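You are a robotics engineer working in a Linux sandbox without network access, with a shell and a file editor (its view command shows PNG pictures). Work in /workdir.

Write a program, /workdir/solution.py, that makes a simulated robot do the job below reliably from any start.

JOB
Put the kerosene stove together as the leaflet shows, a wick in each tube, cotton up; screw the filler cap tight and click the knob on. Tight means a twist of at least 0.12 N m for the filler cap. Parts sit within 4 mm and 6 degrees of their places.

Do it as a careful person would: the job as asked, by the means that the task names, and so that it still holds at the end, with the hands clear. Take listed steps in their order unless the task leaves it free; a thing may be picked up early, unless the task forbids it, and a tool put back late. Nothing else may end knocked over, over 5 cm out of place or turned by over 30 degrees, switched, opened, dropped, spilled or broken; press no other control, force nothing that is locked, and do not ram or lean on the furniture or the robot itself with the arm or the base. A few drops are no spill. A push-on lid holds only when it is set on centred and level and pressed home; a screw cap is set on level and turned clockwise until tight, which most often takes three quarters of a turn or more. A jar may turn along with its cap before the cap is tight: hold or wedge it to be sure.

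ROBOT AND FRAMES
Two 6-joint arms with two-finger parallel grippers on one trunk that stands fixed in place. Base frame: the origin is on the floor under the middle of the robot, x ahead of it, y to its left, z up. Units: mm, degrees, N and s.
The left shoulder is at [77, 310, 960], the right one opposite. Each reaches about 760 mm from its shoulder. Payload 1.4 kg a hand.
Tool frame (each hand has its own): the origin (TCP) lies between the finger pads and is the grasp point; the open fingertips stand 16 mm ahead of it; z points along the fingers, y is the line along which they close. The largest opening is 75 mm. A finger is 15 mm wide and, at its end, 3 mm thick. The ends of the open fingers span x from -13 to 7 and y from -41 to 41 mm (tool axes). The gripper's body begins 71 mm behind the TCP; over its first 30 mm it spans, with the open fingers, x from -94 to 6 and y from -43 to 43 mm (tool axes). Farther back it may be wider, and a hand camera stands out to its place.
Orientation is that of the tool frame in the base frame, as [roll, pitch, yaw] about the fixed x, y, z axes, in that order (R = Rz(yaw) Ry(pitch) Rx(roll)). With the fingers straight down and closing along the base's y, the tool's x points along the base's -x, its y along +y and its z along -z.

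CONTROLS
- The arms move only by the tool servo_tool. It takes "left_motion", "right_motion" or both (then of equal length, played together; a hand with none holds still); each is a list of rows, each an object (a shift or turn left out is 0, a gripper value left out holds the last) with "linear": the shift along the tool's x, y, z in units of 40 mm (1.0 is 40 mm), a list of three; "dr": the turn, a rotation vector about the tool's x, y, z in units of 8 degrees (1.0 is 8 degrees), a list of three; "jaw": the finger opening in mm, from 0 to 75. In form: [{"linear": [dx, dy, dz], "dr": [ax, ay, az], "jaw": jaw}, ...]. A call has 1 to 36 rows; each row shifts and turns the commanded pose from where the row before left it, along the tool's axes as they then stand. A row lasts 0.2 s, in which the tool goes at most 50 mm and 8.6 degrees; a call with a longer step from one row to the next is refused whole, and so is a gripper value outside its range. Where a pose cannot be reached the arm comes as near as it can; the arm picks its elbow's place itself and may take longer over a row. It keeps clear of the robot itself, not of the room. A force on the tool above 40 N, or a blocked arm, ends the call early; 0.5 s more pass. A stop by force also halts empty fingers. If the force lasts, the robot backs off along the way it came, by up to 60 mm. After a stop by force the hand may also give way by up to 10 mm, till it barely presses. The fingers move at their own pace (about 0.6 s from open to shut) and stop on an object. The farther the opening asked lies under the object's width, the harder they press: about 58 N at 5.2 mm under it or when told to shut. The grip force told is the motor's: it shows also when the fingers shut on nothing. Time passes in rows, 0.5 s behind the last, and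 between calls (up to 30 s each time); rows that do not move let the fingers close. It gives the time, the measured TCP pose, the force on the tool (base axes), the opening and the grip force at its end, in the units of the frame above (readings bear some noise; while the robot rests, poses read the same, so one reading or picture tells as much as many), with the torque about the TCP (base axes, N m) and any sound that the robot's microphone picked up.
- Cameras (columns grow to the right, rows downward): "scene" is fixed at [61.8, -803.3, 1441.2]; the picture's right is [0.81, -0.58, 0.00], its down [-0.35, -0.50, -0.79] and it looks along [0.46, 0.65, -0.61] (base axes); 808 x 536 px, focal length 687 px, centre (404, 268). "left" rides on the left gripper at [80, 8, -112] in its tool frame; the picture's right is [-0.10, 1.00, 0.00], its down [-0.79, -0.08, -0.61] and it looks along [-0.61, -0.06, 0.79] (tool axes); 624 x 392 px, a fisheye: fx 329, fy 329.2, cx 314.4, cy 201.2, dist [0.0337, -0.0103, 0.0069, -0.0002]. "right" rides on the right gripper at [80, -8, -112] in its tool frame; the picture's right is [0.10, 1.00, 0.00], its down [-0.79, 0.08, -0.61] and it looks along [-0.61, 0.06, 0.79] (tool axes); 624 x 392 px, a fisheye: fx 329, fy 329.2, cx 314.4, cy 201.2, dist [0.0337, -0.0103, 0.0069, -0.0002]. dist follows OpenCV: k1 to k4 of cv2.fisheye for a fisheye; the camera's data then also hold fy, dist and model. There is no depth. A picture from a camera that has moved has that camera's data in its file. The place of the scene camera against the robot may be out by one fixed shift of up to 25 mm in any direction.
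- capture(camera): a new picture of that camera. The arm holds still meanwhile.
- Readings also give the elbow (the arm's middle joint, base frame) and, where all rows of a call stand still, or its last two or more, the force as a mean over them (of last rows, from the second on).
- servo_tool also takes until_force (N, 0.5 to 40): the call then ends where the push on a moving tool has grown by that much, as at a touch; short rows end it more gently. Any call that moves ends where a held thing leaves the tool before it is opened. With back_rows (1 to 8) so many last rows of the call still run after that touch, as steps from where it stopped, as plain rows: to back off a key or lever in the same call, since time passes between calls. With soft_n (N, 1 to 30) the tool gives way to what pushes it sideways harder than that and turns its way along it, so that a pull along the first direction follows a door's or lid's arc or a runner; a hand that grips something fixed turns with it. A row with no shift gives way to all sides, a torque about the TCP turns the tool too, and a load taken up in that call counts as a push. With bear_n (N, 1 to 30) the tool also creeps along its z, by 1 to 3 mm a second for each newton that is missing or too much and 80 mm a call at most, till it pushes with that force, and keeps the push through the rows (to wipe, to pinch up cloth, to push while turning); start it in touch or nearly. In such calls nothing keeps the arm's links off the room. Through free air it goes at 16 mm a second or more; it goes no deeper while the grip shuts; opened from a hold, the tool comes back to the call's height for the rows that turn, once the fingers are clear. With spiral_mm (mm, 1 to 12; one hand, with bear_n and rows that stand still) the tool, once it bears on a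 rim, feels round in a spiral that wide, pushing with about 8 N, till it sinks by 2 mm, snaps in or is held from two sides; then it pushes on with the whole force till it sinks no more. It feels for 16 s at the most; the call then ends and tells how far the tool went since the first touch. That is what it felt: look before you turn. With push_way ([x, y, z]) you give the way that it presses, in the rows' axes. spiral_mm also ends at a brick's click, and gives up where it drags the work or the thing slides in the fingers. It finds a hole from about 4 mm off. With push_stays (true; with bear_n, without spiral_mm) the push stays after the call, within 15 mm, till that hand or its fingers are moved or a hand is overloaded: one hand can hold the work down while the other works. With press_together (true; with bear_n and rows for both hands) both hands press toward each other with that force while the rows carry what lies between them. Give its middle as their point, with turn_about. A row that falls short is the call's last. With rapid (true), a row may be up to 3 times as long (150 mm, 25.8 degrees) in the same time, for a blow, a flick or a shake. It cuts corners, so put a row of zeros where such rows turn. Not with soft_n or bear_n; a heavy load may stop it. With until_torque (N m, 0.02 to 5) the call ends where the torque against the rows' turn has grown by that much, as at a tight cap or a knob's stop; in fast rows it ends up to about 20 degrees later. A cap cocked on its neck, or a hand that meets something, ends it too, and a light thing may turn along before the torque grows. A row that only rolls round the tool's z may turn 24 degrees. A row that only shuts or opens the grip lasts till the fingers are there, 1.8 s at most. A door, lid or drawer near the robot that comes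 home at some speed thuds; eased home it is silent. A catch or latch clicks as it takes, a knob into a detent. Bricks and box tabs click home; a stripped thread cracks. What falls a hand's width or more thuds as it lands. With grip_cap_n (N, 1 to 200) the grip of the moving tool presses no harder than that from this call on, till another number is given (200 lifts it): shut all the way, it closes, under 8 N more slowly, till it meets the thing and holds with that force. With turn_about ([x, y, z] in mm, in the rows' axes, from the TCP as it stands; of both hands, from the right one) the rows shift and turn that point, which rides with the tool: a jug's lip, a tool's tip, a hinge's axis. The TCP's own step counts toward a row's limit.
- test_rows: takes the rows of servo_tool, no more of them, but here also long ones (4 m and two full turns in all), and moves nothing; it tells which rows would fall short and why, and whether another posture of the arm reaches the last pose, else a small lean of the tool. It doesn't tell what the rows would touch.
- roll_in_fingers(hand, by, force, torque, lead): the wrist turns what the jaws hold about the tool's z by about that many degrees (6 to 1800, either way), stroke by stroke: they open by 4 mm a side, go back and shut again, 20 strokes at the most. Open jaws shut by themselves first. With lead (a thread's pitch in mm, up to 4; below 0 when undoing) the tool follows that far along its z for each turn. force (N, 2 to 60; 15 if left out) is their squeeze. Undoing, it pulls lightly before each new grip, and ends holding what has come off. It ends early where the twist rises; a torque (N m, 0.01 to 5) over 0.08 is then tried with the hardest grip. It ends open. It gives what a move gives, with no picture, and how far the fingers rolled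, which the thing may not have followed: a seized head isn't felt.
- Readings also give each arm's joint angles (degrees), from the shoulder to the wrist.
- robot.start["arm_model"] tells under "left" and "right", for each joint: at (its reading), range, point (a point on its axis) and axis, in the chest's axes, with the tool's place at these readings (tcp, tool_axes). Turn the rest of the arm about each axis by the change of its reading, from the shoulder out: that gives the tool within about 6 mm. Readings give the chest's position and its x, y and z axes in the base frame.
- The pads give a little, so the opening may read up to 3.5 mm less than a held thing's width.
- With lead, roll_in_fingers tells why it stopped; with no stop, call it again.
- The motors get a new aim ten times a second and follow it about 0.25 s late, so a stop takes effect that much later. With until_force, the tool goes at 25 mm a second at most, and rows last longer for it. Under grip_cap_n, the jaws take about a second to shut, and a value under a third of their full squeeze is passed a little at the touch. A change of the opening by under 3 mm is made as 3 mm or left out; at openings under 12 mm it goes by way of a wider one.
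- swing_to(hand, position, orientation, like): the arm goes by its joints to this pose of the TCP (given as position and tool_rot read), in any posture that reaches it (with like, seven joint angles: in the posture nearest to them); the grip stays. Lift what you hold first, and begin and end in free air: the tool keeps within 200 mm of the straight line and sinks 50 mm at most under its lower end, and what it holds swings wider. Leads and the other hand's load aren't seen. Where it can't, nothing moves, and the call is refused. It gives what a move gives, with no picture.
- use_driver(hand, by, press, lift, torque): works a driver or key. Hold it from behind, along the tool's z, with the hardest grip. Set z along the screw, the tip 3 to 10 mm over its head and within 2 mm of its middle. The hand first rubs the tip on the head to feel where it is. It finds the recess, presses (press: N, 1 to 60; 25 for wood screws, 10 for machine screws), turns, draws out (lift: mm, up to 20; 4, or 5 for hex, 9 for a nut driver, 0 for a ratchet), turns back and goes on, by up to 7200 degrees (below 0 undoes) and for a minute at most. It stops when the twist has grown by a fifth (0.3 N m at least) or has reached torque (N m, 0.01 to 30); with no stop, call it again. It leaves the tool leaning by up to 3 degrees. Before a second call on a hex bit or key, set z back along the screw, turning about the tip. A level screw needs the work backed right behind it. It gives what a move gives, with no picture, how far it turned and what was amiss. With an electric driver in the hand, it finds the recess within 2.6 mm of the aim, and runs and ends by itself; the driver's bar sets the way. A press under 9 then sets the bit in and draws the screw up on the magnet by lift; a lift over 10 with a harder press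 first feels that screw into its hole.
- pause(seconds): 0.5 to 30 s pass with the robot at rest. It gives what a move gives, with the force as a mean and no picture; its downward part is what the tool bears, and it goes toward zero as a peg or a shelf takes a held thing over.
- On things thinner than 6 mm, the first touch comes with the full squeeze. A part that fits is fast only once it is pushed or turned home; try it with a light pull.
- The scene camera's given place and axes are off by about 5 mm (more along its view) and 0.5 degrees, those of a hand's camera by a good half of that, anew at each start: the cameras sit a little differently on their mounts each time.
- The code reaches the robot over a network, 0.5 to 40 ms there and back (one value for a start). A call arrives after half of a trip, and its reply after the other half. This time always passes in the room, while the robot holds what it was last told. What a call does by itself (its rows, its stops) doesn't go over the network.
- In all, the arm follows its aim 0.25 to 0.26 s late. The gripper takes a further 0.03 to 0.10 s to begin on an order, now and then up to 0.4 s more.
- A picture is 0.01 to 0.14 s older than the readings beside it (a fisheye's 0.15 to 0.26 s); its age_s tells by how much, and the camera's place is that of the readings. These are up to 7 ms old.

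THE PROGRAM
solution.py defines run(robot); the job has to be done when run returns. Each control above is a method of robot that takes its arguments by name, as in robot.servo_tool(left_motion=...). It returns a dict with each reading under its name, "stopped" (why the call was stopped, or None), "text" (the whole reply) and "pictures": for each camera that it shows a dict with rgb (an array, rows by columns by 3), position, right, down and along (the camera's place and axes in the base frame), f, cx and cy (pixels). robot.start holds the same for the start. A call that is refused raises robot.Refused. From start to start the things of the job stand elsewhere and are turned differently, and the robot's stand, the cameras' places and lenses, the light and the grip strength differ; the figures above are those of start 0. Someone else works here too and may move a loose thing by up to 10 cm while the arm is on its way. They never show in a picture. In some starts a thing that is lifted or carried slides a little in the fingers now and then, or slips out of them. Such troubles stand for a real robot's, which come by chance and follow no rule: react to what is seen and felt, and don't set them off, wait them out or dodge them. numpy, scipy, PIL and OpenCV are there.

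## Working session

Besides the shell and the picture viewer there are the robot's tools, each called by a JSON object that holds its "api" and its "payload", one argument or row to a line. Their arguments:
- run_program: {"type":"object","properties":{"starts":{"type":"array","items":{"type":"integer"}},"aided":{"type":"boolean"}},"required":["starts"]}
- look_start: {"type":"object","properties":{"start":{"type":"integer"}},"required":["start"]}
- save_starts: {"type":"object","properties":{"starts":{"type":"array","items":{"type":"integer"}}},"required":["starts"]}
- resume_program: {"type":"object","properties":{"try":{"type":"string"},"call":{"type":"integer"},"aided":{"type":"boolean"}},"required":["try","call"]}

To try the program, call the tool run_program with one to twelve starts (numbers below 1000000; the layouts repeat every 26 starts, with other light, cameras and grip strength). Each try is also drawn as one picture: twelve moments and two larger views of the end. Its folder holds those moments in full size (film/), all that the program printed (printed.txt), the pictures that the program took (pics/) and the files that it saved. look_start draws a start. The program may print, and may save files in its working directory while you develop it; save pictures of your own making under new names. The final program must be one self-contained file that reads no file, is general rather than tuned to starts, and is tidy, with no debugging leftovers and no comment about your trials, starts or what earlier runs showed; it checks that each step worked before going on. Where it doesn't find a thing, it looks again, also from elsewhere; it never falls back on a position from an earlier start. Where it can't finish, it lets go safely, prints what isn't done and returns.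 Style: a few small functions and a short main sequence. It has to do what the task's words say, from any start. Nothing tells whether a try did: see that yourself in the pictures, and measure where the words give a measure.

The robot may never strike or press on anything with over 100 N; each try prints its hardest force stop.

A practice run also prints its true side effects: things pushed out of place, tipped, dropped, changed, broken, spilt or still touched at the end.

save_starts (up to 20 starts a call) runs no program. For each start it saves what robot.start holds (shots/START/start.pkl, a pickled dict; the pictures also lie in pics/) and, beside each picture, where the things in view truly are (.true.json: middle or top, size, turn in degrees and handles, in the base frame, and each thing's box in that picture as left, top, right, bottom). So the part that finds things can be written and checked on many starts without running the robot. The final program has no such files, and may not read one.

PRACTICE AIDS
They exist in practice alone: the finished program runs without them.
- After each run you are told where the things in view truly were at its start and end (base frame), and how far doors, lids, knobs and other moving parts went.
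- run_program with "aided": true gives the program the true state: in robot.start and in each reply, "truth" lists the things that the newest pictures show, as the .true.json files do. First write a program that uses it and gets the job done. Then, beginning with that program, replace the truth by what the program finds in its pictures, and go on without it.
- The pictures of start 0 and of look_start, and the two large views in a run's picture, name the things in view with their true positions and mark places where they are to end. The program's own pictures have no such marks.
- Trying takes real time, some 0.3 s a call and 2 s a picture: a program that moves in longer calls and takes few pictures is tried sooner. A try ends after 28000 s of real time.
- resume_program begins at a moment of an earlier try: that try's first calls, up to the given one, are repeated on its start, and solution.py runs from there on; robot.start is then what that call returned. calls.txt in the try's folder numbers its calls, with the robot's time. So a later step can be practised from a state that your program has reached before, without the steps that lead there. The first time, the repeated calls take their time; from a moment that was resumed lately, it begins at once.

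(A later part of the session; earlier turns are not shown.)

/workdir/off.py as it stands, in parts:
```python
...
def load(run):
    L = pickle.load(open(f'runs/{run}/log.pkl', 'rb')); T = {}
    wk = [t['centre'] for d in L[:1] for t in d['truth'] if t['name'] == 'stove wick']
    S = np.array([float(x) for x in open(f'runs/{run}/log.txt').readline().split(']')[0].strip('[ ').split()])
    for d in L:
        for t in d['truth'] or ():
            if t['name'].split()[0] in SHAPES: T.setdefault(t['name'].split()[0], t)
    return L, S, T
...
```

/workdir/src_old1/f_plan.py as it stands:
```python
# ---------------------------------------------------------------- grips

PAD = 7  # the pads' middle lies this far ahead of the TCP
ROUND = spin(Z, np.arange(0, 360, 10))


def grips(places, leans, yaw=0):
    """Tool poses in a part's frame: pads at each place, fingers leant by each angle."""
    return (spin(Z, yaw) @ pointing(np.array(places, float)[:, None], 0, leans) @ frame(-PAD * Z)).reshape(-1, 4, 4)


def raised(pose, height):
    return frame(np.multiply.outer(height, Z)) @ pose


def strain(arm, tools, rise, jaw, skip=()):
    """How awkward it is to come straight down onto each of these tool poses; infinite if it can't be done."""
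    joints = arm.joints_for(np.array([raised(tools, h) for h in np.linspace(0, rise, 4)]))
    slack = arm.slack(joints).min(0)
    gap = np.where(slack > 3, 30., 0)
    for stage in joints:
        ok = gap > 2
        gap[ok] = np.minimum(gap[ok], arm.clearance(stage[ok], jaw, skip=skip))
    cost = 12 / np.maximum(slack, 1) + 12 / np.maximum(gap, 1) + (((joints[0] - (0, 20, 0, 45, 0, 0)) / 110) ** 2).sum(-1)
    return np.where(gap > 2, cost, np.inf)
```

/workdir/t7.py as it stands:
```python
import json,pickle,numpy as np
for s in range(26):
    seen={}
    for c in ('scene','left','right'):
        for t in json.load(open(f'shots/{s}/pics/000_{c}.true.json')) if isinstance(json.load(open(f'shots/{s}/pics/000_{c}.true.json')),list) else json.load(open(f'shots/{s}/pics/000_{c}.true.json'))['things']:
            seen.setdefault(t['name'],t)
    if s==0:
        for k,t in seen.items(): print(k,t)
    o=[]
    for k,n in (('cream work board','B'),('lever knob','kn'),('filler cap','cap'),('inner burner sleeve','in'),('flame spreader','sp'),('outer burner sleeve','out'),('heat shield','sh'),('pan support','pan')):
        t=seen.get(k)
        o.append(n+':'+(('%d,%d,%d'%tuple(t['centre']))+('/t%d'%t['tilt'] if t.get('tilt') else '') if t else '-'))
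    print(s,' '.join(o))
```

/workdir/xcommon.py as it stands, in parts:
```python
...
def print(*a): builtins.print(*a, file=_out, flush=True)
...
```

```bash
cd /workdir && cat src/e_arm.py src/f_find.py src/f_plan.py
```

```text
# ---------------------------------------------------------------- arms

LINKS = ((0, 0, 0), (20, 0, 0), (0, 0, 264), (245, 0, 60), (74, 0, 0), (0, 0, 0))
AXES = np.array([Z, Y, Y, Y, Z, X])
FLANGE = frame((166.4, 0, -44), 90 * Y)
LIMITS = np.array([(-140, -88, -66, -88, -88, -118), (140, 118, 85, 88, 88, 118)])
LEVERS = np.array([7, 7, 6, 4, 3, 2])  # mm that the hand moves for a degree of each joint
STIFFNESS = np.array([80, 80, 80, 10, 10, 10]) * 1000 * RAD  # N mm a degree
FRICTION = .28  # degrees by which a joint trails its command
SHAKE = FRICTION * np.array([2, -2, 1.7, -1.7, 1.4, -1.4, 1, -1, .6, -.6, 0])
WAVES = 30
PAD = 7  # the pads' middle lies this far ahead of the TCP
OPEN = 75
FAR = 50.
FINGER_SKIN = np.unique(np.r_[FINGERS[1].skin(9), [p for p in FINGERS[1].skin(4) if p[2] > -8]], axis=0)


class Arm:
    """One arm with its gripper and camera. Its joints' errors are learnt from the pictures."""

    def __init__(self, robot, world, side):
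        self.robot, self.world, self.side = robot, world, side
        model = robot.start['arm_model'][side]['point']
        self.root = frame(np.add(robot.start['chest position'], (*model[0][:2], model[1][2])))
        self.waves, self.phases = world.rng.normal(0, 1 / 55, (6, WAVES)), world.rng.uniform(0, 7, WAVES)
        self.slot = world.reserve(np.tile(np.r_[.15, 1.3, np.full(WAVES, .7 * np.sqrt(2 / WAVES))], 6))
        self.camera = Thing(world, CAMERA, None, self, (1.5, 1.5, 3, .2, .2, .2))
        self.fingers = [Thing(world, FINGERS[k], None, self) for k in (1, -1)]
        self.forearm = Thing(world, FOREARM, None, world.stand)
        self.body = [self.camera, *self.fingers, self.forearm, Thing(world, HAND, frame(), self)]
        self.read(robot.start)
        self.order, self.jaw, self.load, self.sag = self.reading, OPEN, None, 0
        data = robot.start['pictures'][side]
        mount = frame(data['position'])
        mount[:3, :3] = np.c_[data['right'], data['down'], data['along']]
        self.camera.pose = twist(untwist(inv(self.reading) @ mount))
        self.skin = np.r_[HAND.skin(12), apply(self.camera.pose, CAMERA.skin(10))]

    def read(self, reply):
        turn = Rotation.from_euler('xyz', reply[self.side + '_tool_rot'], degrees=True)
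        self.reading = frame(reply[self.side + '_position'], turn.as_rotvec(degrees=True))
        self.reply, self.width, self.joints = reply, reply[self.side + '_gripper_width'], self.solve(self.reading)
        self.fingers[0].pose, self.fingers[1].pose = frame(np.outer((.5, -.5), self.width * Y))
        self.forearm.pose = self.chain(self.joints)[2] @ spin(Y, np.arctan2(245, 60) / RAD)

    def chain(self, joints):
        """Frames of the six joints and of the tool, in the robot's frame."""
        frames = [self.root]
        for link, axis, angle in zip(LINKS, AXES, np.moveaxis(joints, -1, 0)):
            frames.append(frames[-1] @ frame(link, np.multiply.outer(angle, axis)))
        return np.array(np.broadcast_arrays(*frames[1:], frames[-1] @ FLANGE))

    def solve(self, pose):
        """Joint angles for poses in the robot's frame; out of reach, the elbow comes out straight."""
        wrist = inv(self.root) @ pose @ inv(FLANGE)
        x, y, z = np.moveaxis(wrist[..., :3, 3], -1, 0)
        swing = np.arctan2(y, x) / RAD
        m = spin(Z, -swing) @ wrist
        dip = np.arctan2(-m[..., 2, 0], m[..., 0, 0])
        out, up = np.hypot(x, y) - 74 * np.cos(dip) - 20, z + 74 * np.sin(dip)
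        upper, fore = 264, np.hypot(245, 60)
        bend = np.arccos(np.clip((out ** 2 + up ** 2 - upper ** 2 - fore ** 2) / (2 * upper * fore), -1, 1))
        lift = np.arctan2(out, up) - np.arctan2(fore * np.sin(bend), upper + fore * np.cos(bend))
        elbow = bend - np.arctan2(245, 60)
        return np.stack([swing * RAD, lift, elbow, dip - lift - elbow, np.arcsin(np.clip(m[..., 1, 0], -1, 1)),
                         np.arctan2(-m[..., 1, 2], m[..., 1, 1])], -1) / RAD

    def error_terms(self, joints):
        """Each joint's error is a passing part, a fixed one and smooth waves over the posture."""
        waves = np.cos(joints @ self.waves + self.phases)
        return np.concatenate([np.ones(waves.shape[:-1] + (2,)), waves], -1)

    def error(self, joints, change=None):
        weights = self.world.state[self.slot] + (0 if change is None else change[self.slot])
        return self.error_terms(joints) @ weights.reshape(6, -1).T

    def frames(self, joints, change=None):
        """Where the joints and the tool truly are in the world at these readings."""
        return self.world.stand.place(change) @ self.chain(joints + self.error(joints, change))

    def place(self, change=None):
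        return self.frames(self.joints, change)[-1]

    def gain(self):
        rows = self.world.stand.gain()
        moves = np.array([adjoint(f)[:, 3:] @ axis for f, axis in zip(self.frames(self.joints), AXES)])
        rows[:, self.slot] = np.kron(moves.T, self.error_terms(self.joints))
        return rows

    def joints_for(self, pose):
        """The joint readings at which the tool truly has these poses in the world."""
        true = self.solve(inv(self.world.stand.pose) @ pose)
        return true - self.error(true - self.error(true))

    def slack(self, joints):
        return np.minimum(joints - LIMITS[0], LIMITS[1] - joints).min(-1)

    def clearance(self, joints, jaw, load=None, skip=()):
        """The least gap around the arm, its hand and the points of a load, at each posture."""
        frames = self.frames(joints)
        finger_ = FINGER_SKIN + jaw / 2 * Y
        hand = np.concatenate([self.skin, finger_, finger_ * (1, -1, 1)] + ([] if load is None else [load]))
        links = [frames[k, :, :3, 3] * (1 - t) + frames[k + 1, :, :3, 3] * t
                 for k, steps in ((2, 8), (3, 2)) for t in np.linspace(0, 1, steps + 1)]
        points = np.concatenate([apply(frames[-1], hand), np.stack(links, 1), apply(frames[4], 65 * Z)], 1)
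        radii = 42 * (np.arange(points.shape[1]) >= len(hand))
        return self.world.clearance(points, radii, [*self.body, self.load, *skip])

    def bend(self, joints, push=0):
        """How far the command must lead the soft joints to bear the load and to press straight down."""
        frames = self.chain(joints)
        axes, origins = np.einsum('j...ik,jk->...ji', frames[:-1, ..., :3, :3], AXES), frames[:-1, ..., :3, 3]
        forces = [(PAD * Z, -push)]
        if self.load:
            forces.append((apply(self.load.pose, self.load.shape.middle)[0], self.load.weight))
        return sum((np.cross(apply(frames[-1], at[None]) - np.moveaxis(origins, 0, -2), Z) * axes).sum(-1)
                   * np.asarray(force)[..., None] for at, force in forces) / STIFFNESS

    def send(self, joints, rest=2, **options):
        """Commands postures, one a row. Gives whether the arm ran through them."""
        poses = [self.order, *self.chain(np.reshape(joints, (-1, 6)))[-1]]
        steps = [untwist(inv(a) @ b) for a, b in zip(poses, poses[1:])]
        steps = [row for step in steps for row in split(step)] + [np.zeros(6)] * rest
        rows = [{'linear': (s[:3] / 40).tolist(), 'dr': (s[3:] / 8).tolist(), 'jaw': float(self.jaw)} for s in steps]
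        for k in range(0, len(rows), 36):
            before = self.joints
            self.read(self.robot.servo_tool(**{self.side + '_motion': rows[k:k + 36]}, **options))
            self.drift(abs(self.joints - before))
            if self.reply['stopped'] or 'short by' in self.reply['text']:
                self.order = self.reading
                return False
        self.order = poses[-1]
        return True

    def drift(self, travel):
        """Lets the passing part of each joint's error fade and be renewed as the joints move."""
        world, k = self.world, np.arange(self.slot.start, self.slot.stop, WAVES + 2)
        keep = np.exp(-.03 - travel / 3 - travel.sum() / 100)
        world.state[k] *= keep
        world.cov[k] *= keep[:, None]
        world.cov[:, k] *= keep
        world.cov[k, k] += .15 ** 2 * (1 - keep ** 2)

    def route(self, goal, margin=18):
        """A chain of postures to the goal that keeps clear of everything, by a lazy road map."""
        ends, rng = np.array([self.joints, goal]), self.world.rng
        load = self.load and apply(self.load.pose, self.load.shape.skin(8))
        room = self.clearance(ends, self.jaw, load) - 1.5

        def free(joints):
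            away = norm((joints[:, None] - ends) * LEVERS, axis=2)
            return self.clearance(joints, self.jaw, load) >= np.minimum(margin, (room + .05 * away).min(1))
        nodes, checked = ends, {}
        above = raised(self.chain(ends)[-1][:, None], np.arange(30, 280, 40)).reshape(-1, 4, 4)
        for spread in (0, 30, 60, 100, 140, 200, 100, 200):
            if spread:
                poses = self.chain(ends[0] + (ends[1] - ends[0]) * np.clip(rng.uniform(-.3, 1.3, (60, 1)), 0, 1))[-1]
                poses = (frame(rng.normal((-.4, 0, 1), .5, (60, 3)) * spread) @ poses
                         @ frame(turn=rng.normal(0, spread / 10, (60, 3))))
                new, above = self.solve(np.r_[above, poses]), above[:0]
                nodes = np.r_[nodes, new[(self.slack(new) > 2) & free(new)]]
            cost = norm((nodes[:, None] - nodes) * LEVERS, axis=2) + 60
            for _ in range(60):
                for (i, j), passable in checked.items():
                    cost[i, j] = cost[j, i] = cost[i, j] * passable
                before, path = dijkstra(cost, indices=1, return_predecessors=True)[1], [0]
                while path[-1] > 1 or path[-1] == 0:
                    path.append(before[path[-1]])
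                if path[-1] < 0:
                    break
                for i, j in zip(path, path[1:]):
                    if (i, j) not in checked:
                        checked[i, j] = free(np.linspace(nodes[i], nodes[j], int(cost[i, j] / 12))[1:-1]).all()
                if all(checked[leg] for leg in zip(path, path[1:])):
                    return nodes[path]
        raise Trouble(f'no clear way for the {self.side} arm')

    def travel(self, pose):
        """Goes to a pose round everything that is known, easing at each corner of the way."""
        corners, joints, self.sag = self.route(self.joints_for(pose)), [], 0
        for a, b in zip(corners, corners[1:]):
            ends = self.chain(np.linspace(a, b, 9))[-1]
            steps = np.abs([untwist(inv(p) @ q) for p, q in zip(ends, ends[1:])])
            n = int(12 * max(norm(steps[:, :3], axis=1).max() / (22 if self.load else 38),
                             norm(steps[:, 3:], axis=1).max() / 7)) + 1
            t = np.arange(1, n + 1)[:, None] / n
            joints += [*a + (b - a) * t * t * (3 - 2 * t)]
        if not self.glide(np.array(joints)):
            raise Trouble(f'the {self.side} arm was stopped: {self.reply["stopped"] or "out of reach"}')

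    def glide(self, joints, push=0, **options):
        """Runs through postures, allowing for the joints' give and friction."""
        way = np.tanh(np.diff(joints, axis=0, prepend=[self.joints]) / .03)
        return self.send(joints + self.bend(joints, push) + self.sag + FRICTION * way, **options)

    def slide(self, pose, speed=10, **options):
        """Goes straight to a nearby pose."""
        step = untwist(inv(self.place()) @ pose)
        n = int(max(norm(step[:3]) / speed, norm(step[3:]) / 5)) + 1
        return self.glide(self.joints_for(self.place() @ twist(np.arange(1, n + 1)[:, None] / n * step)), **options)

    def settle(self, pose, within=.8):
        """Shakes the joints through their friction onto a pose that is already near."""
        goal = self.joints_for(pose)
        for k in range(4):
            if norm((self.place() - pose)[:3, 3]) < within:
                break
            self.sag = self.sag + .7 * (k > 0) * (goal - self.joints)
            self.send(goal + self.bend(goal) + self.sag + np.outer(SHAKE, np.sign(goal - self.joints)))

    def grip(self, jaw, force=200):
        self.jaw = jaw
        return self.send([], rest=6, grip_cap_n=force)

    def look(self):
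        return Picture(self.robot.capture(camera=self.side)['pictures'][self.side], self.camera)


def split(step):
    """A step as equal rows that are short enough for the servo."""
    n = int(max(norm(step[:3]) / 48, norm(step[3:]) / 8.3)) + 1
    ends = twist(np.arange(n + 1)[:, None] / n * step)
    return [untwist(inv(a) @ b) for a, b in zip(ends, ends[1:])]


# ---------------------------------------------------------------- finding things

CELL = 2
BALL = unit(np.random.default_rng(0).normal(size=(1000, 4)))[:, :3]
FIELD = np.arange(-300, 260, CELL), np.arange(-720, 620, CELL)


def off_board(spots):
    """How far spots lie outside the board's edge, and the way out."""
    faces = BOARD.blocks[1][0]
    faces = faces[abs(faces[:, 2]) < .5]
    gaps = spots[..., :2] @ faces[:, :2].T + faces[:, 3]
    return gaps.max(-1), faces[gaps.argmax(-1), :3]


def sightings(picture, shape, rests):
    """Where a shape may be, best first: (score, spot, rest), from round edges and patches of its paint."""
    world, found = picture.camera.world, []
    view = {thing: inv(picture.camera.place()) @ thing.place() for thing in world.found((world.board, world.table))}
    coarse = grid(*[np.arange(1.5, n, 4) for n in picture.rgb.shape[:2]])[:, ::-1]
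    free = np.isinf(cast(view, picture.rays(coarse))[0]).reshape(picture.rgb.shape[0] // 4, -1)
    free = cv2.resize(cv2.erode(np.float32(free), None), picture.rgb.shape[1::-1])
    own = np.max([likeness(picture.looks, paint) for paint in np.unique(shape.bands[:, 6]).astype(int)], 0)
    own = np.clip((own - np.max([likeness(picture.looks, paint) for paint in BACKGROUND], 0)) / 4, -.2, 1)
    layers = np.float32(np.dstack([picture.rgb, free, own]))
    radius, top = max(map(tuple, shape.rings[:, 2:]))
    u = np.arange(-(1.5 * radius // CELL), 1.5 * radius // CELL + 1) * CELL
    offset = np.add.outer(u, 1j * u)
    ring, disc = np.exp(-.5 * ((abs(offset) - radius) / CELL) ** 2), abs(offset) < radius
    ring, disc = ring / ring.sum() * np.exp(2j * np.angle(offset)), 1.4 * disc / disc.sum() - .9 / disc.size
    for rest, floor in product(rests, (0, TABLE_TOP)):
        cells = grid(*FIELD, [floor + (top if tilt_of(rest) < 45 else rest[2, 3] / (1 + (tilt_of(rest) > 135)))])
        cells = cells.reshape(len(FIELD[0]), -1, 3)
        pixels = picture.project(apply(inv(picture.camera.place()), cells))
        flat = cv2.remap(layers, np.float32(pixels), None, cv2.INTER_LINEAR)
        seen = flat[..., 3] * picture.holds(pixels)
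        along_x, along_y = np.gradient(flat[..., :3], axis=(0, 1))
        slope = along_x + 1j * along_y
        edge = seen * (slope ** 2).sum(2) / ((abs(slope) ** 2).sum(2) + 60)
        score = sum(cv2.filter2D(np.float32(image), -1, np.float32(kernel)) for image, kernel in
                    ((edge.real, ring.real), (edge.imag, ring.imag), (seen * flat[..., 4], disc)))
        outside = off_board(cells)[0]
        score *= (outside > 0) if floor else (outside < radius)
        peaks = (score == cv2.dilate(score, np.ones((15, 15)))) & (score > .2)
        found += [(value, spot * (1, 1, 0), rest) for value, spot in zip(score[peaks], cells[peaks])]
    return sorted(found, key=lambda lead: -lead[0])


def lying(shape):
    return frame((-shape.middle[2], 0, shape.rings[:, 2].max()), 90 * Y)


def flipped(shape):
    return frame(2 * shape.middle[2] * Z, 180 * X)


def resting(shape, spot, rest):
    """Poses at a spot: on the board, on the table, or tipped over the board's edge."""
    outside, way = off_board(spot)
    reach = shape.rings[:, 2].max()
    poses = [raised(frame(spot) @ rest, z) for z, fits in ((0, outside < 6), (TABLE_TOP, outside > reach - 8)) if fits]
    if -12 < outside < reach + 8 and tilt_of(rest) < 45:
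        sine = -TABLE_TOP / max(reach + max(outside, 0) - 2, 22)
        foot = spot + (TABLE_TOP + reach * sine) * Z - way * sine * shape.middle[2]
        poses.append(frame(foot, np.cross(Z, way) * np.arcsin(sine) / RAD) @ rest)
    return poses


def patch(picture, thing, change=None):
    """The share of the thing that is in sight, and how well the picture has its paint there."""
    view = thing.world.view(picture.camera, change)
    pose = view.pop(thing)
    rays = unit(apply(pose, thing.shape.middle + thing.shape.radius * BALL))
    (depth, paint), (other, behind) = cast({thing: pose}, rays), cast(view, rays)
    pixels = picture.project(rays)
    shows, looks = (depth < other) & picture.holds(pixels), sample(picture.looks, pixels)
    gain = np.clip((likeness(looks, paint) - likeness(looks, behind)) / 4, -1, 1)
    return shows.sum() / (np.isfinite(depth).sum() + 1), gain[shows].sum() / (shows.sum() + 5)


# ---------------------------------------------------------------- choosing postures

ROUND = spin(Z, np.arange(0, 360, 10))


def grips(places, leans, yaw=0):
    """Tool poses in a part's frame: pads at each place, fingers leant by each angle."""
    return (spin(Z, yaw) @ pointing(np.array(places, float)[:, None], 0, leans) @ frame(-PAD * Z)).reshape(-1, 4, 4)


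def strain(arm, tools, rise, jaw, skip=(), least=2):
    """How awkward it is to come straight down onto each of these tool poses; infinite if it can't be done."""
    joints = arm.joints_for(np.array([raised(tools, h) for h in np.linspace(0, rise, 4 if rise else 1)]))
    slack = arm.slack(joints).min(0)
    gap = np.where(slack > 3, FAR, 0)
    for stage in joints:
        ok = gap > least
        gap[ok] = np.minimum(gap[ok], arm.clearance(stage[ok], jaw, skip=skip))
    posture = (((joints[0] - (0, 20, 0, 45, 0, 0)) / 110) ** 2).sum(-1)
    return np.where(gap > least, 12 / np.maximum(slack, 1) + 12 / np.maximum(gap, 1) + posture, np.inf)


def vantage(arm, points, distance, slant, rise=0, floor=0):
    """The cost and the tool pose of a clear view of the points, from about so far and so far off the vertical."""
    world, mount, rng = arm.world, arm.camera.pose, arm.world.rng
    yaw, lean, below, far = rng.uniform((-130, -15, 12, .9), (130, 60, 30, 1.2), (500, 4)).T
    sight = mount[:3, 3] + (far * distance)[:, None] * np.c_[-np.sin(below * RAD), 0 * below, np.cos(below * RAD)]
    tools = pointing(points.mean(0), yaw, lean) @ frame(-sight)
    cost = strain(arm, tools, rise, 75, least=30) + ((lean + below - slant) / 20) ** 2 + 3 * far
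    cost[tools[:, 2, 3] < floor] = np.inf
    own, best = world.view(arm.camera), np.argsort(cost)[:30]
    for k in best[np.isfinite(cost[best])]:
        eye = inv(tools[k] @ mount)
        view = {thing: pose if thing in arm.body else eye @ arm.camera.place() @ pose for thing, pose in own.items()}
        seen = apply(eye, points)
        framed = abs(seen[:, :2]) < seen[:, 2:] * (1.1, .62)
        cost[k] += 8 * np.mean(~framed.all(1) | (cast(view, unit(seen))[0] < norm(seen, axis=1) - 3))
    k = best[cost[best].argmin()]
    return cost[k], tools[k]
```

```bash
cd /workdir && cat xcommon.py dev.py lg.sh
```

```text
import pickle, time, builtins
np.set_printoptions(precision=2, suppress=True, linewidth=170)
_out = open('log.txt', 'w')
def print(*a): builtins.print(*a, file=_out, flush=True)
LOG = []; CALLS = []
SHAPES = {'inner': INNER, 'outer': OUTER, 'heat': SHIELD, 'flame': SPREADER, 'filler': CAP, 'lever': KNOB, 'pan': SUPPORT}
class Spy:
    def __init__(s, robot): s.r = robot; s.start = robot.start; s.truth = {}; s.n = 0; s.last = None; s.Refused = robot.Refused
    def capture(s, camera):
        c = s.r.capture(camera=camera); s.n += 1; s.truth = c.get('truth'); s.last = dict(c['pictures'][camera]); s.last['reply'] = {k: v for k, v in c.items() if k != 'pictures'}; return c
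    def __getattr__(s, k):
        def f(**kw):
            s.n += 1; r = getattr(s.r, k)(**kw)
            if r.get('stopped') or 'short' in r['text']: print('   STOP call', s.n, k, r['stopped'], [l for l in r['text'].split('\n') if not l.startswith(('left_', 'right_', 'chest', 'clock'))], r['left_joint angles'], r['right_joint angles'])
            return r
        return f
def keep(a, tag):
    w = a.world; d = a.robot.last
    d.update(h=a.side, read=a.reading, jaw=a.width, tag=tag, truth=a.robot.truth, tool=a.place(), cam=a.camera.place(), things={t.name: t.place() for t in w.found() if hasattr(t, 'name')}); LOG.append(d)
def snap(a, tag='', show=()):
    w = a.world; p = a.look(); b = a.place()
    w.stove.loosen((.2, .2, 0, 0, 0, .1))
    c = w.match(p, [w.board, w.stove])
    if c.quality > .4: w.learn(c)
    cs = []
    for t in show:
        k = w.match(p, [t]); cs.append(k)
        if k.quality > .3: w.learn(k)
    print(f' pic{len(LOG)} call{a.robot.n} {a.side} {tag}: q {c.quality:.2f} s {c.surprise:.1f} d', untwist(inv(b) @ a.place()), [f'{k.quality:.2f}/{k.surprise:.1f}' for k in cs])
    cv2.imwrite(f'o{len(LOG):03d}.jpg', overlay(c, 2, None, cs)); keep(a, tag)
    return p
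def state(a, tag=''):
    r = a.reply; CALLS.append(dict(h=a.side, tag=tag, order=a.order, read=a.reading, F=r[a.side + '_force'], T=r[a.side + '_wrist_torque'], root=a.root, place=a.place()))
    print(f'  [{tag}] call{a.robot.n} p', a.place()[:3, 3], 'lead', a.solve(a.order) - a.joints, 'F', r[a.side + '_force'], 'T', r[a.side + '_wrist_torque'], 'w', a.width, r[a.side + '_finger_force'], r['stopped'], r.get('sound'), [l for l in r['text'].split('\n') if not l.startswith(('left', 'right', 'chest', 'clock'))])
def truth_pose(t, S):
    k = t['name'].split()[0]
    return frame(np.array(t['centre']) - S, (t['yaw'] + 90 * (k == 'pan')) * Z) @ spin(Y, t['tilt']) @ frame(-SHAPES[k].middle)
def adopt(w, truth, S):
    for t in truth or ():
        k = t['name'].split()[0]
        if k in SHAPES and k not in w.parts:
            w.parts[k] = Thing(w, SHAPES[k]); w.parts[k].name = k; w.parts[k].put(truth_pose(t, S), (1, 1, 0, 0, 0, 0))
def begin(robot):
    tr = robot.start['truth']; wk = [t['centre'] for t in tr if t['name'] == 'stove wick']
    S = np.array([wk[0][0] + 160, min(x[1] for x in wk) - 69, 752.]); print(S, len(wk))
    robot = Spy(robot); w = World(); w.stand.put(frame(-S)); w.stand.loosen((3, 3, 2, .2, .2, .3))
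    w.stove.put(frame(), (1, 1, 0, 0, 0, .5)); w.stove.name = 'stove'; w.board.name = 'board'; w.table.name = 'table'
    w.wicks = [Thing(w, WICK) for k in range(8)]
    for k, (t, c) in enumerate(zip(w.wicks, CUPS)): t.put(frame((*c, 0)), (.3, .3, 0, .5, .5, 0)); t.name = f'wick{k}'
    w.parts = {}; adopt(w, tr, S)
    A = {h: Arm(robot, w, h) for h in ('left', 'right')}
    for a in A.values():
        sg = 1 if a.side == 'left' else -1
        a.park = a.frames(np.array([35. * sg, -15, 5, 82, 0, 0]))[-1]
        a.home = a.frames(np.array([-20. * sg, -12, 2, 84, 0, 0]))[-1]; print(a.park[:3, 3] + S, a.home[:3, 3] + S)
    for a in sorted(A.values(), key=lambda a: -abs(a.reading[1, 3])): a.travel(a.home)
    for a in A.values():
        p = a.look(); f = w.match(p, a.fingers); print('fingers', f.quality, f.surprise); w.learn(f); snap(a, 'home'); adopt(w, robot.truth, S)
        print(a.camera.pose[:3, 3])
    return robot, w, A, S
def other(A, a): return A['left' if a.side == 'right' else 'right']
def park(a):
    if norm((a.place() - a.park)[:3, 3]) > 40: a.jaw = 75; a.travel(a.park)
def choose(arms, part, G, goal, rise0, rise1, jaw0, jaw1, spins=ROUND):
    best = []
    for a in arms:
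        t0, t1 = (M @ spins[:, None] @ G for M in (part.place(), goal)); skip = [t for b in arms for t in b.body]
        c0, c1 = strain(a, t0, rise0, jaw0, skip), strain(a, t1, rise1, jaw1, skip + [part])
        c = c0.min(0) + c1.min(0) + (np.maximum(tilt_of(G @ spin(Y, 180)) - 30, 0) / 20) ** 2 * getattr(part, 'leanw', 1); g = c.argmin()
        best.append((c[g], a, g, c0[:, g].argmin(), c1[:, g].argmin()))
    c, a, g, i, j = min(best, key=lambda b: b[0]); print('plan', part.name, [b[0] for b in best], a.side, g, i, j)
    if not np.isfinite(c): raise Trouble('no grip')
    return a, spins[i] @ G[g], spins[j] @ G[g], spins[i] @ inv(spins[j])
def guarded(body):
    def run(robot):
        try: body(robot)
        finally: pickle.dump(LOG, open('log.pkl', 'wb')); pickle.dump(CALLS, open('calls.pkl', 'wb'))
    return run
def terr(a, part, S):
    return [(np.array(t['centre']) - S - part.middle(), t['tilt'], round(tilt_of(part.place()), 1)) for t in a.robot.truth if t['name'].split()[0] == part.name]
def overlay(c, s=2, box=None, more=()):
    im = cv2.resize(np.uint8(255*(c.picture.rgb[..., ::-1]/255.)**.8), None, fx=s, fy=s, interpolation=cv2.INTER_CUBIC)
    for k in (c, *more):
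        g = getattr(k, 'found', np.ones(len(k.pixels)))
        for uv, f, cl in zip(k.pixels, g, k.clear):
            cv2.circle(im, tuple(np.int32(((uv+.5)*s-.5)*16)), 13, ((255, 0, 0) if f > .5 else (0, 0, 255)) if cl else (0, 200, 0), -1, cv2.LINE_AA, 4)
    im = im[::-1, ::-1]
    if box: im = im[box[1]*s:box[3]*s, box[0]*s:box[2]*s]
    return np.ascontiguousarray(im)
def sd(world, thing): return np.sqrt(np.maximum(np.diag(world.cov)[thing.slot], 0))
#!/bin/sh
d=${1:-$(ls -d runs/* | tail -1)}; grep -v -e fingers -e ' cal:' $d/log.txt | sed -E 's/ d \[[^]]*\]//; s/np.float64//g; s/array//g; s/None None \[\]//; s/([0-9]\.[0-9])[0-9]+/\1/g; s/  */ /g' | cut -c1-220; tail -5 $d/printed.txt
```

```bash
cd /workdir && cat x1.py x3.py x4.py x5.py; cat off.py t18.py t19.py
```

```text
@guarded
def run(robot):
    robot, w, A, S = begin(robot)
    G = grips([(0, 0, 42)], np.arange(0, 61, 10))
    for n, k in enumerate((0, 7, 1, 6, 2, 5, 3, 4)):
        part = w.wicks[n]; t = time.time()
        goal = lambda: w.stove.pose @ frame((*TUBES[k], PAN_FLOOR))
        a, g0, g1, turn = choose([A['left']], part, G, goal(), 40, 50, 26, 18)
        print('t', time.time() - t, 'pick', untwist(part.pose @ g0 @ spin(Y, 180)), 'place', untwist(goal() @ g1 @ spin(Y, 180)))
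        a.jaw = 26; a.travel(raised(part.pose @ g0, 40)); state(a, 'hover'); snap(a, 'pick', [part])
        a.slide(raised(part.pose @ g0, 6)); a.settle(raised(part.pose @ g0, 6), 1); a.slide(part.pose @ g0); state(a, 'down'); print('  miss', untwist(inv(a.pose) @ part.pose @ g0))
        snap(a, 'down', [part]); print('  miss', untwist(inv(a.pose) @ part.pose @ g0))
        a.grip(0, 25); state(a, 'grip')
        H = inv(a.pose) @ part.pose @ turn; H[1, 3] -= (H @ [0, 0, 42, 1])[1]
        w.put(part, H, (.7, .3, .7, .7, 1.5, .7), a); a.load = part
        a.slide(raised(a.pose, 40)); state(a, 'lift'); snap(a, 'lift', [part]); print('  slip', untwist(inv(H) @ part.pose))
        at = lambda h: raised(goal() @ inv(part.pose), h)
        a.travel(at(50)); snap(a, 'above', [part])
        a.slide(at(32))
        for _ in range(3):
            a.settle(at(32), .3); snap(a, 'mouth', [part]); m = w.where(part)[:3, 3] - raised(goal(), 32)[:3, 3]; print('  tip miss', m, 'true', min(true_of(robot, 'wick', S), key=lambda c: -c[2]) - apply(w.where(part), 26 * Z)[0])
            if norm(m[:2]) < .4: break
        state(a, 'mouth')
        a.slide(at(22), 4); state(a, 'in 10'); a.slide(at(10), 4); state(a, 'in 22'); snap(a, 'in', [part])
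        a.grip(18); state(a, 'open'); w.put(part, goal(), (.3, .3, 3, 1, 1, 0)); a.load = None
        a.slide(raised(a.pose, 40)); snap(a, 'left', [part]); print('  wick', part.pose[:3, 3], [c for c in true_of(robot, 'wick', S) if c[2] > 50])
    a.jaw = 75; a.travel(pointing((-150, 0, 230), 0, 20)); snap(a, 'end', w.wicks); a.travel(a.park)
@guarded
def run(robot):
    robot, w, A, S = begin(robot)
    for name, side, views in (('lever', 'left', ((0, 10), (-70, 30), (-60, 60), (0, 50))), ('lever', 'right', ((0, 10), (70, 30), (60, 60))), ('filler', 'left', ((0, 0), (-30, 40), (-70, 65))),
                              ('flame', 'right', ((0, 0), (30, 30), (60, 55), (60, 70))), ('pan', 'left', ((0, -10), (0, 20), (0, 50), (-30, 35))), ('inner', 'right', ((0, 0), (-20, 50))), ('outer', 'right', ((0, 0), (0, 40))), ('heat', 'right', ((0, 25), (0, 50)))):
        a = A[side]; t = w.parts[name]; m = apply(t.pose, t.shape.middle)[0]
        o = A['left' if side == 'right' else 'right']
        if norm((o.pose - o.park)[:3, 3]) > 30: o.travel(o.park)
        for yaw, pitch in views:
            for h in range(10, 150, 10):
                P = raised(pointing(m, yaw, pitch) @ frame((-5, 0, -20 - t.shape.radius * .7)), h); q = a.joints_for(P)[None]
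                if a.slack(q) > 3 and a.clearance(q, 75) > 12:
                    a.travel(P); snap(a, name); break
            else: print('no view', name, yaw, pitch)
@guarded
def run(robot):
    robot, w, A, S = begin(robot)
    L = np.arange(-40, 71, 10)
    for name, G, seat, lift, rise, opening, release, force, spins in (
        ('inner', grips([(0, 0, 76), (0, 0, 68)], L), PAN_FLOOR, 40, 55, 75, 70, 25, ROUND),
        ('flame', grips([(0, 0, 25), (0, 0, 27)], L), PAN_FLOOR + 80, 40, 8, 34, 26, 30, ROUND),
        ('outer', grips([(0, 51.5, 86)], np.arange(-60, 61, 10)), PAN_FLOOR, 40, 110, 20, 14, 40, ROUND),
        ('heat', grips([(0, 68.5, 102)], np.arange(-60, 61, 10)), PAN_FLOOR, 40, 135, 20, 13, 50, ROUND),
        ('pan', np.concatenate([grips([(r, 0, 16) for r in (-55, 55)], L, yaw) for yaw in (30, 90)]), POST_SHOULDER, 40, 12, 22, 16, 200, ROUND[::12])):
        part = w.parts[name]; goal = lambda: w.stove.pose @ frame(seat * Z)
        a = xpick(A, S, part, G, goal, lift, rise, opening, release, force, spins)
        at = xalign(a, S, part, goal, rise)
        if rise > 40:
            a.slide(at(33)); a.settle(at(33)); snap(a, 'mid', [part]); print('  tip miss', untwist(inv(raised(goal(), 33)) @ w.where(part)), 'true', terr(a, part, S)); a.settle(at(33))
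            a.slide(at(18), 5); state(a, 'in'); print('  h', untwist(inv(goal()) @ w.where(part)))
        a.slide(at(-3), 5); state(a, 'seat'); print('  h', untwist(inv(goal()) @ w.where(part))); snap(a, 'seat', [part]); print('  true', terr(a, part, S))
        a.grip(release); state(a, 'open'); w.put(part, goal(), (1.5, 1.5, 2, 1, 1, 1)); a.load = None
        a.slide(raised(a.pose, 35)); snap(a, 'left', [part]); print('  rests', untwist(part.pose), 'true', terr(a, part, S))
    a.jaw = 75; a.travel(a.park)
@guarded
def run(robot):
    robot, w, A, S = begin(robot)
    def view(points, distance, tag, show=()):
        t = time.time(); bodies = [t for a in A.values() for t in a.body]
        a = A['left' if points[:, 1].mean() + S[1] > 0 else 'right']; park(other(A, a))
        c, pose = vantage(a, points, distance, 30, floor=165)
        if not np.isfinite(c): print('no vantage', tag); return
        t1 = time.time()
        try: a.travel(pose)
        except Trouble as e: print(e, 'goal', a.joints_for(pose), 'at', a.joints, pose[:3, 3] + S)
        t2 = time.time(); snap(a, tag, show); adopt(w, robot.truth, S); print('   cost', c, 'times', t1 - t, t2 - t1, time.time() - t2, untwist(pose @ spin(Y, 180)))
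    for y in (260, 0, -200, -420): view(grid((-200, -120, -40, 40), (y - 100, y, y + 100), (10,)), 380, f'section{y}')
    for n, t in sorted(w.parts.items(), key=lambda t: t[1].middle()[1]):
        view(apply(t.place(), t.shape.skin(t.shape.radius / 3)) + 4 * Z, 280, n)
"""offline harness: a World frozen at a logged picture"""
from core import *
import core, pickle, glob, time
from tools import *
exec(open('dev.py').read())
np.set_printoptions(precision=2, suppress=True, linewidth=170)
SHAPES = {'inner': INNER, 'outer': OUTER, 'heat': SHIELD, 'flame': SPREADER, 'filler': CAP, 'lever': KNOB, 'pan': SUPPORT}
SETS = ['013_start2', '014_start3', '014_start16', '014_start22', '014_start4', '014_start7', '015_start12', '015_start24', '015_start25']
def load(run):
    L = pickle.load(open(f'runs/{run}/log.pkl', 'rb')); T = {}
    wk = [t['centre'] for d in L[:1] for t in d['truth'] if t['name'] == 'stove wick']
    S = np.array([float(x) for x in open(f'runs/{run}/log.txt').readline().split(']')[0].strip('[ ').split()])
    for d in L:
        for t in d['truth'] or ():
            if t['name'].split()[0] in SHAPES: T.setdefault(t['name'].split()[0], t)
    return L, S, T
def truth_pose(t, S):
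    k = t['name'].split()[0]
    return frame(np.array(t['centre']) - S, (t['yaw'] + 90 * (k == 'pan')) * Z) @ spin(Y, t['tilt']) @ frame(-SHAPES[k].middle)
def frozen(d, wicks=True):
    w = World(); w.stove.put(d['things']['stove']); cam = Thing(w, CAMERA, d['cam'], None, (.4, .4, .4, .08, .08, .08))
    for s in (1, -1): Thing(w, FINGERS[s], inv(d['cam']) @ d['tool'] @ frame(s * d['jaw'] / 2 * Y), cam)
    Thing(w, HAND, inv(d['cam']) @ d['tool'], cam)
    if wicks: w.wicks = [Thing(w, WICK, frame((*c, 0))) for c in CUPS]
    return w, Picture(d, cam)
from off import *
import sys
REST={k:[frame()] for k in SHAPES}; REST['lever']=[lying(KNOB),flipped(KNOB),frame()]; REST['inner'].append(lying(INNER))
def yaws(k,rest):
    if k=='pan': return range(0,120,20)
    if abs(tilt_of(rest)-90)<1: return range(0,180 if k=='inner' else 360,30)
    return [0]
def hyps(w,p,t,k):
    out=[]; seen=[]
    for sc,spot,rest in sightings(p,t.shape,REST[k]):
        if any(r is rest and norm(s-spot)<8 for s,r in seen) or sum(r is rest for s,r in seen)>=(3 if len(REST[k])==1 else 2 if k=='inner' else 1): continue
        seen.append((spot,rest))
        for y in yaws(k,rest):
            for P in resting(t.shape,spot,spin(Z,y)@rest):
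                tip=5<tilt_of(P)<45; s=3+.25*min(t.shape.radius,40)
                t.put(P,(s,s,.5+2*tip,5*tip,5*tip,12*(len(yaws(k,rest))>1))); c=w.match(p,[t]); sh,g=patch(p,t,c.change)
                out.append(dict(sc=sc,q=c.quality,share=sh,g=g,pose=t.place(c.change),mid=apply(t.place(c.change),t.shape.middle)[0],n=len(c.pixels),sur=c.surprise,cam=p.camera.place()[:3,3]))
    t.put(None); return out
R=[]; t0=time.time()
for run in SETS[int(sys.argv[1])::2]:
    L,S,T=load(run)
    for i,d in enumerate(L[:13]):
        if i==0: continue
        w,p=frozen(d); P={k:Thing(w,SHAPES[k]) for k in T}
        for k in ('heat','pan','filler','lever','outer','inner','flame'):
            if k not in T: continue
            if i<6 or d['tag']==k:
                c=np.array(T[k]['centre'])-S
                for h in hyps(w,p,P[k],k): h.update(run=run,i=i,k=k,err=h['mid']-c,tilt=T[k]['tilt'],close=i>=6); R.append(h)
            P[k].put(truth_pose(T[k],S))
print(time.time()-t0); pickle.dump(R,open(f'hyp{sys.argv[1]}.pkl','wb'))
from off import *
R=pickle.load(open('hyp0.pkl','rb'))+pickle.load(open('hyp1.pkl','rb'))
for k in SHAPES:
  for close in (0,1):
    G={}
    for h in R:
        if h['k']==k and h['close']==close and h['share']>.6: h['s']=h['q']+.3*h['g']; h['ok']=norm(h['err'])<7 and abs(tilt_of(h['pose'])-h['tilt'])%180<15 or (k=='inner' and norm(h['err'])<7); G.setdefault((h['run'],h['i']),[]).append(h)
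    tr=[max((h for h in v if h['ok']),key=lambda h:h['s']) for v in G.values() if any(h['ok'] for h in v)]; fa=[max((h for h in v if not h['ok']),key=lambda h:h['s']) for v in G.values() if any(not h['ok'] for h in v)]
    bad=[(r[4:],i) for (r,i),v in G.items() if any(h['ok'] for h in v) and not max(v,key=lambda h:h['s'])['ok']]
    f=lambda v,n,q:np.percentile([h[n] for h in v] or [0],q)
    print(f'{k:7}',close,len(tr),'q',f(tr,'q',(0,10,50)),'g',f(tr,'g',(0,10,50)),'s',f(tr,'s',(0,10,50)),'e',np.percentile([norm(h['err']) for h in tr],(50,100)),'| false',len(fa),'q',f(fa,'q',(50,90,100)),'s',f(fa,'s',(50,90,100)),bad)
```

View /workdir/start0/pics/000_scene.png

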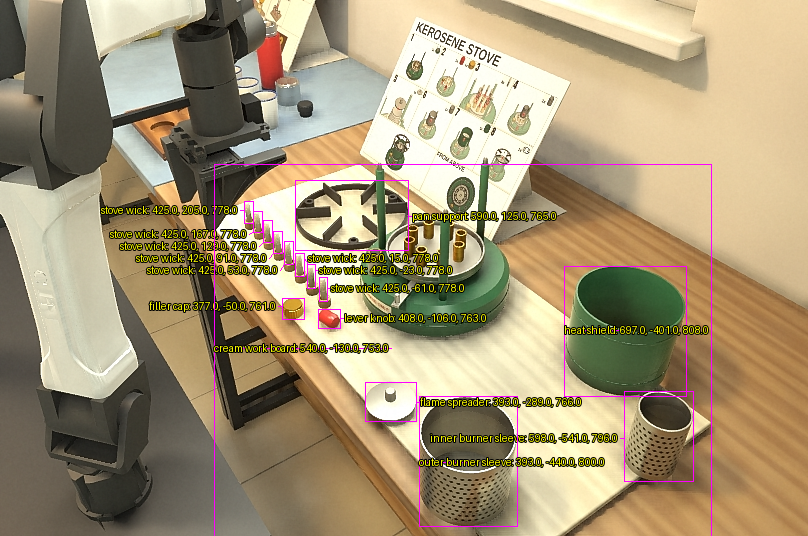

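```bash
cd /workdir && ls runs; python3 t7.py 2>&1 | head -40; python3 -c "
import json
for t in json.load(open('shots/0/pics/000_scene.true.json')) if isinstance(json.load(open('shots/0/pics/000_scene.true.json')),list) else json.load(open('shots/0/pics/000_scene.true.json')).items(): print(t)
" | cut -c1-400 | head -30
```

```text
003_start25
004_start0
005_start24
006_start8
007_start2
008_start2
009_start2
009_start5
010_start2
011_start2
012_start2
013_start2
014_start12
014_start13
014_start16
014_start22
014_start24
014_start25
014_start3
014_start4
014_start7
014_start9
015_start12
015_start24
015_start25
stove wick {'name': 'stove wick', 'centre': [425.0, 205.0, 778.0], 'size': [10.0, 10.0, 52.0], 'yaw': -90.0, 'tilt': 0, 'foot_top_z': [752.0, 804.0], 'box': [244, 201, 253, 223]}
inner burner sleeve {'name': 'inner burner sleeve', 'centre': [598.0, -541.0, 796.0], 'size': [60.0, 60.0, 88.0], 'yaw': 82.0, 'tilt': 0, 'foot_top_z': [752.0, 840.0], 'box': [624, 391, 693, 481]}
outer burner sleeve {'name': 'outer burner sleeve', 'centre': [393.0, -440.0, 800.0], 'size': [105.0, 105.0, 96.0], 'yaw': -47.0, 'tilt': 0, 'foot_top_z': [752.0, 848.0], 'box': [419, 396, 517, 526]}
heat shield {'name': 'heat shield', 'centre': [697.0, -401.0, 808.0], 'size': [139.0, 139.0, 112.0], 'yaw': 84.0, 'tilt': 0, 'foot_top_z': [752.0, 864.0], 'box': [564, 266, 686, 396]}
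flame spreader {'name': 'flame spreader', 'centre': [393.0, -289.0, 766.0], 'size': [66.0, 66.0, 28.0], 'yaw': -89.0, 'tilt': 0, 'foot_top_z': [752.0, 780.0], 'box': [365, 382, 416, 421]}
pan support {'name': 'pan support', 'centre': [590.0, 125.0, 765.0], 'size': [206.0, 203.0, 26.0], 'yaw': -90.0, 'tilt': 0, 'foot_top_z': [752.0, 778.0], 'box': [295, 180, 408, 250]}
filler cap {'name': 'filler cap', 'centre': [377.0, -50.0, 761.0], 'size': [30.0, 30.0, 18.0], 'yaw': -49.0, 'tilt': 0, 'foot_top_z': [752.0, 770.0], 'box': [282, 298, 304, 319]}
lever knob {'name': 'lever knob', 'centre': [408.0, -106.0, 763.0], 'size': [23.0, 23.0, 29.0], 'yaw': 103.0, 'tilt': 89, 'foot_top_z': [751.0, 775.0], 'box': [318, 309, 340, 328]}
cream work board {'name': 'cream work board', 'centre': [540.0, -130.0, 753.0], 'size': [840.0, 340.0, 26.0], 'yaw': -90.0, 'tilt': 0, 'foot_top_z': [740.0, 766.0], 'box': [214, 164, 711, 536]}
0 B:540,-130,753 kn:408,-106,763/t89 cap:377,-50,761 in:598,-541,796 sp:393,-289,766 out:393,-440,800 sh:697,-401,808 pan:590,125,765
1 B:- kn:272,163,763/t90 cap:297,50,761 in:470,-387,796 sp:273,-78,766 out:302,-267,800 sh:519,-216,808 pan:470,357,765
2 B:490,-30,753 kn:363,-43,763/t89 cap:327,177,761 in:422,-442,796 sp:355,-199,766 out:405,-315,800 sh:648,-264,808 pan:530,242,765
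3 B:490,-30,753 kn:293,-221,754/t180 cap:331,-34,761 in:539,-438,796 sp:440,-197,766 out:397,-347,800 sh:672,-257,807/t10 pan:567,278,765
4 B:- kn:286,-297,763/t87 cap:288,-133,761 in:557,-532,796 sp:386,-594,766 out:343,-435,800 sh:593,-382,808 pan:503,73,765
5 B:490,-80,753 kn:418,91,763/t89 cap:331,-228,761 in:653,-245,796 sp:479,-263,766 out:340,-362,800 sh:624,-414,808 pan:537,259,765
6 B:- kn:245,-47,763/t89 cap:229,76,761 in:498,-418,796 sp:243,-178,766 out:356,-341,800 sh:506,-230,808 pan:457,293,765
7 B:490,-30,753 kn:390,-389,763/t89 cap:304,181,749 in:333,-208,796 sp:420,-195,766 out:547,-424,800 sh:565,-250,808 pan:522,309,765
8 B:- kn:323,2,763/t87 cap:280,113,761 in:385,-442,796 sp:274,-177,766 out:335,-311,800 sh:593,-283,808 pan:507,285,765
9 B:- kn:302,64,751/t89 cap:325,-105,761 in:557,-616,770/t90 sp:420,-295,766 out:397,-483,800 sh:573,-367,808 pan:553,164,765
10 B:- kn:395,-266,763/t89 cap:384,-185,761 in:531,-429,796 sp:470,-295,766 out:410,-426,800 sh:702,-394,808 pan:590,125,765
11 B:- kn:360,-313,763/t89 cap:247,-114,761 in:430,-449,796 sp:246,-249,766 out:246,-403,800 sh:529,-294,808 pan:446,277,765
12 B:- kn:237,-102,763/t89 cap:205,114,755/t31 in:322,-363,796 sp:224,32,766 out:250,-223,800 sh:435,-203,808 pan:422,369,765
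13 B:- kn:397,-449,763/t90 cap:259,-7,755/t34 in:523,-437,796 sp:301,-195,766 out:355,-315,800 sh:548,-258,808 pan:509,241,765
14 B:- kn:242,-204,763/t89 cap:205,-349,749 in:354,-477,796 sp:320,-245,766 out:340,-358,800 sh:506,-406,808 pan:471,163,765
15 B:- kn:246,-322,751/t89 cap:399,33,761 in:428,-540,796 sp:302,-225,766 out:377,-365,800 sh:515,-350,808 pan:541,196,765
16 B:440,-30,753 kn:320,-16,763/t89 cap:257,118,755/t30 in:485,-446,796 sp:370,-195,766 out:323,-320,800 sh:621,-280,807/t10 pan:492,250,765
17 B:490,20,753 kn:323,-91,763/t89 cap:302,123,749 in:548,-351,796 sp:420,-145,766 out:365,-283,800 sh:656,-196,808 pan:523,293,765
18 B:540,-80,753 kn:431,-155,763/t89 cap:354,-311,749 in:504,-490,796 sp:470,-245,766 out:391,-401,800 sh:672,-406,808 pan:609,202,765
19 B:- kn:231,-49,763/t89 cap:410,-293,761 in:470,-450,796 sp:291,-471,766 out:259,-317,800 sh:544,-304,808 pan:430,229,765
20 B:490,-30,753 kn:337,-119,763/t89 cap:329,-48,761 in:565,-409,796 sp:334,-198,766 out:349,-342,800 sh:516,-248,808 pan:570,222,765
21 B:- kn:385,-300,763/t89 cap:399,-418,761 in:498,-486,796 sp:305,-332,766 out:296,-453,800 sh:515,-350,808 pan:490,199,765
22 B:540,-80,753 kn:351,-347,751/t89 cap:414,-135,761 in:593,-573,769/t90 sp:470,-245,766 out:455,-365,800 sh:665,-315,808 pan:552,250,765
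23 B:- kn:327,-239,763/t89 cap:281,-95,761 in:495,-569,796 sp:409,-354,766 out:294,-475,800 sh:573,-406,808 pan:490,108,765
24 B:- kn:246,-74,754/t180 cap:258,7,755/t33 in:514,-565,769/t90 sp:307,-149,766 out:388,-462,800 sh:584,-330,808 pan:450,236,765
25 B:- kn:245,-103,763/t89 cap:233,48,761 in:434,-611,769/t90 sp:320,-295,766 out:282,-483,800 sh:484,-402,808 pan:424,107,765
('time_s', 0.0)
('things', [{'name': 'stove wick', 'centre': [425.0, 205.0, 778.0], 'size': [10.0, 10.0, 52.0], 'yaw': -90.0, 'tilt': 0, 'foot_top_z': [752.0, 804.0], 'box': [244, 201, 253, 223]}, {'name': 'stove wick', 'centre': [425.0, 167.0, 778.0], 'size': [10.0, 10.0, 52.0], 'yaw': -90.0, 'tilt': 0, 'foot_top_z': [752.0, 804.0], 'box': [253, 211, 262, 232]}, {'name': 'stove wick', 'centre': [425.0, 129.0, 77
```

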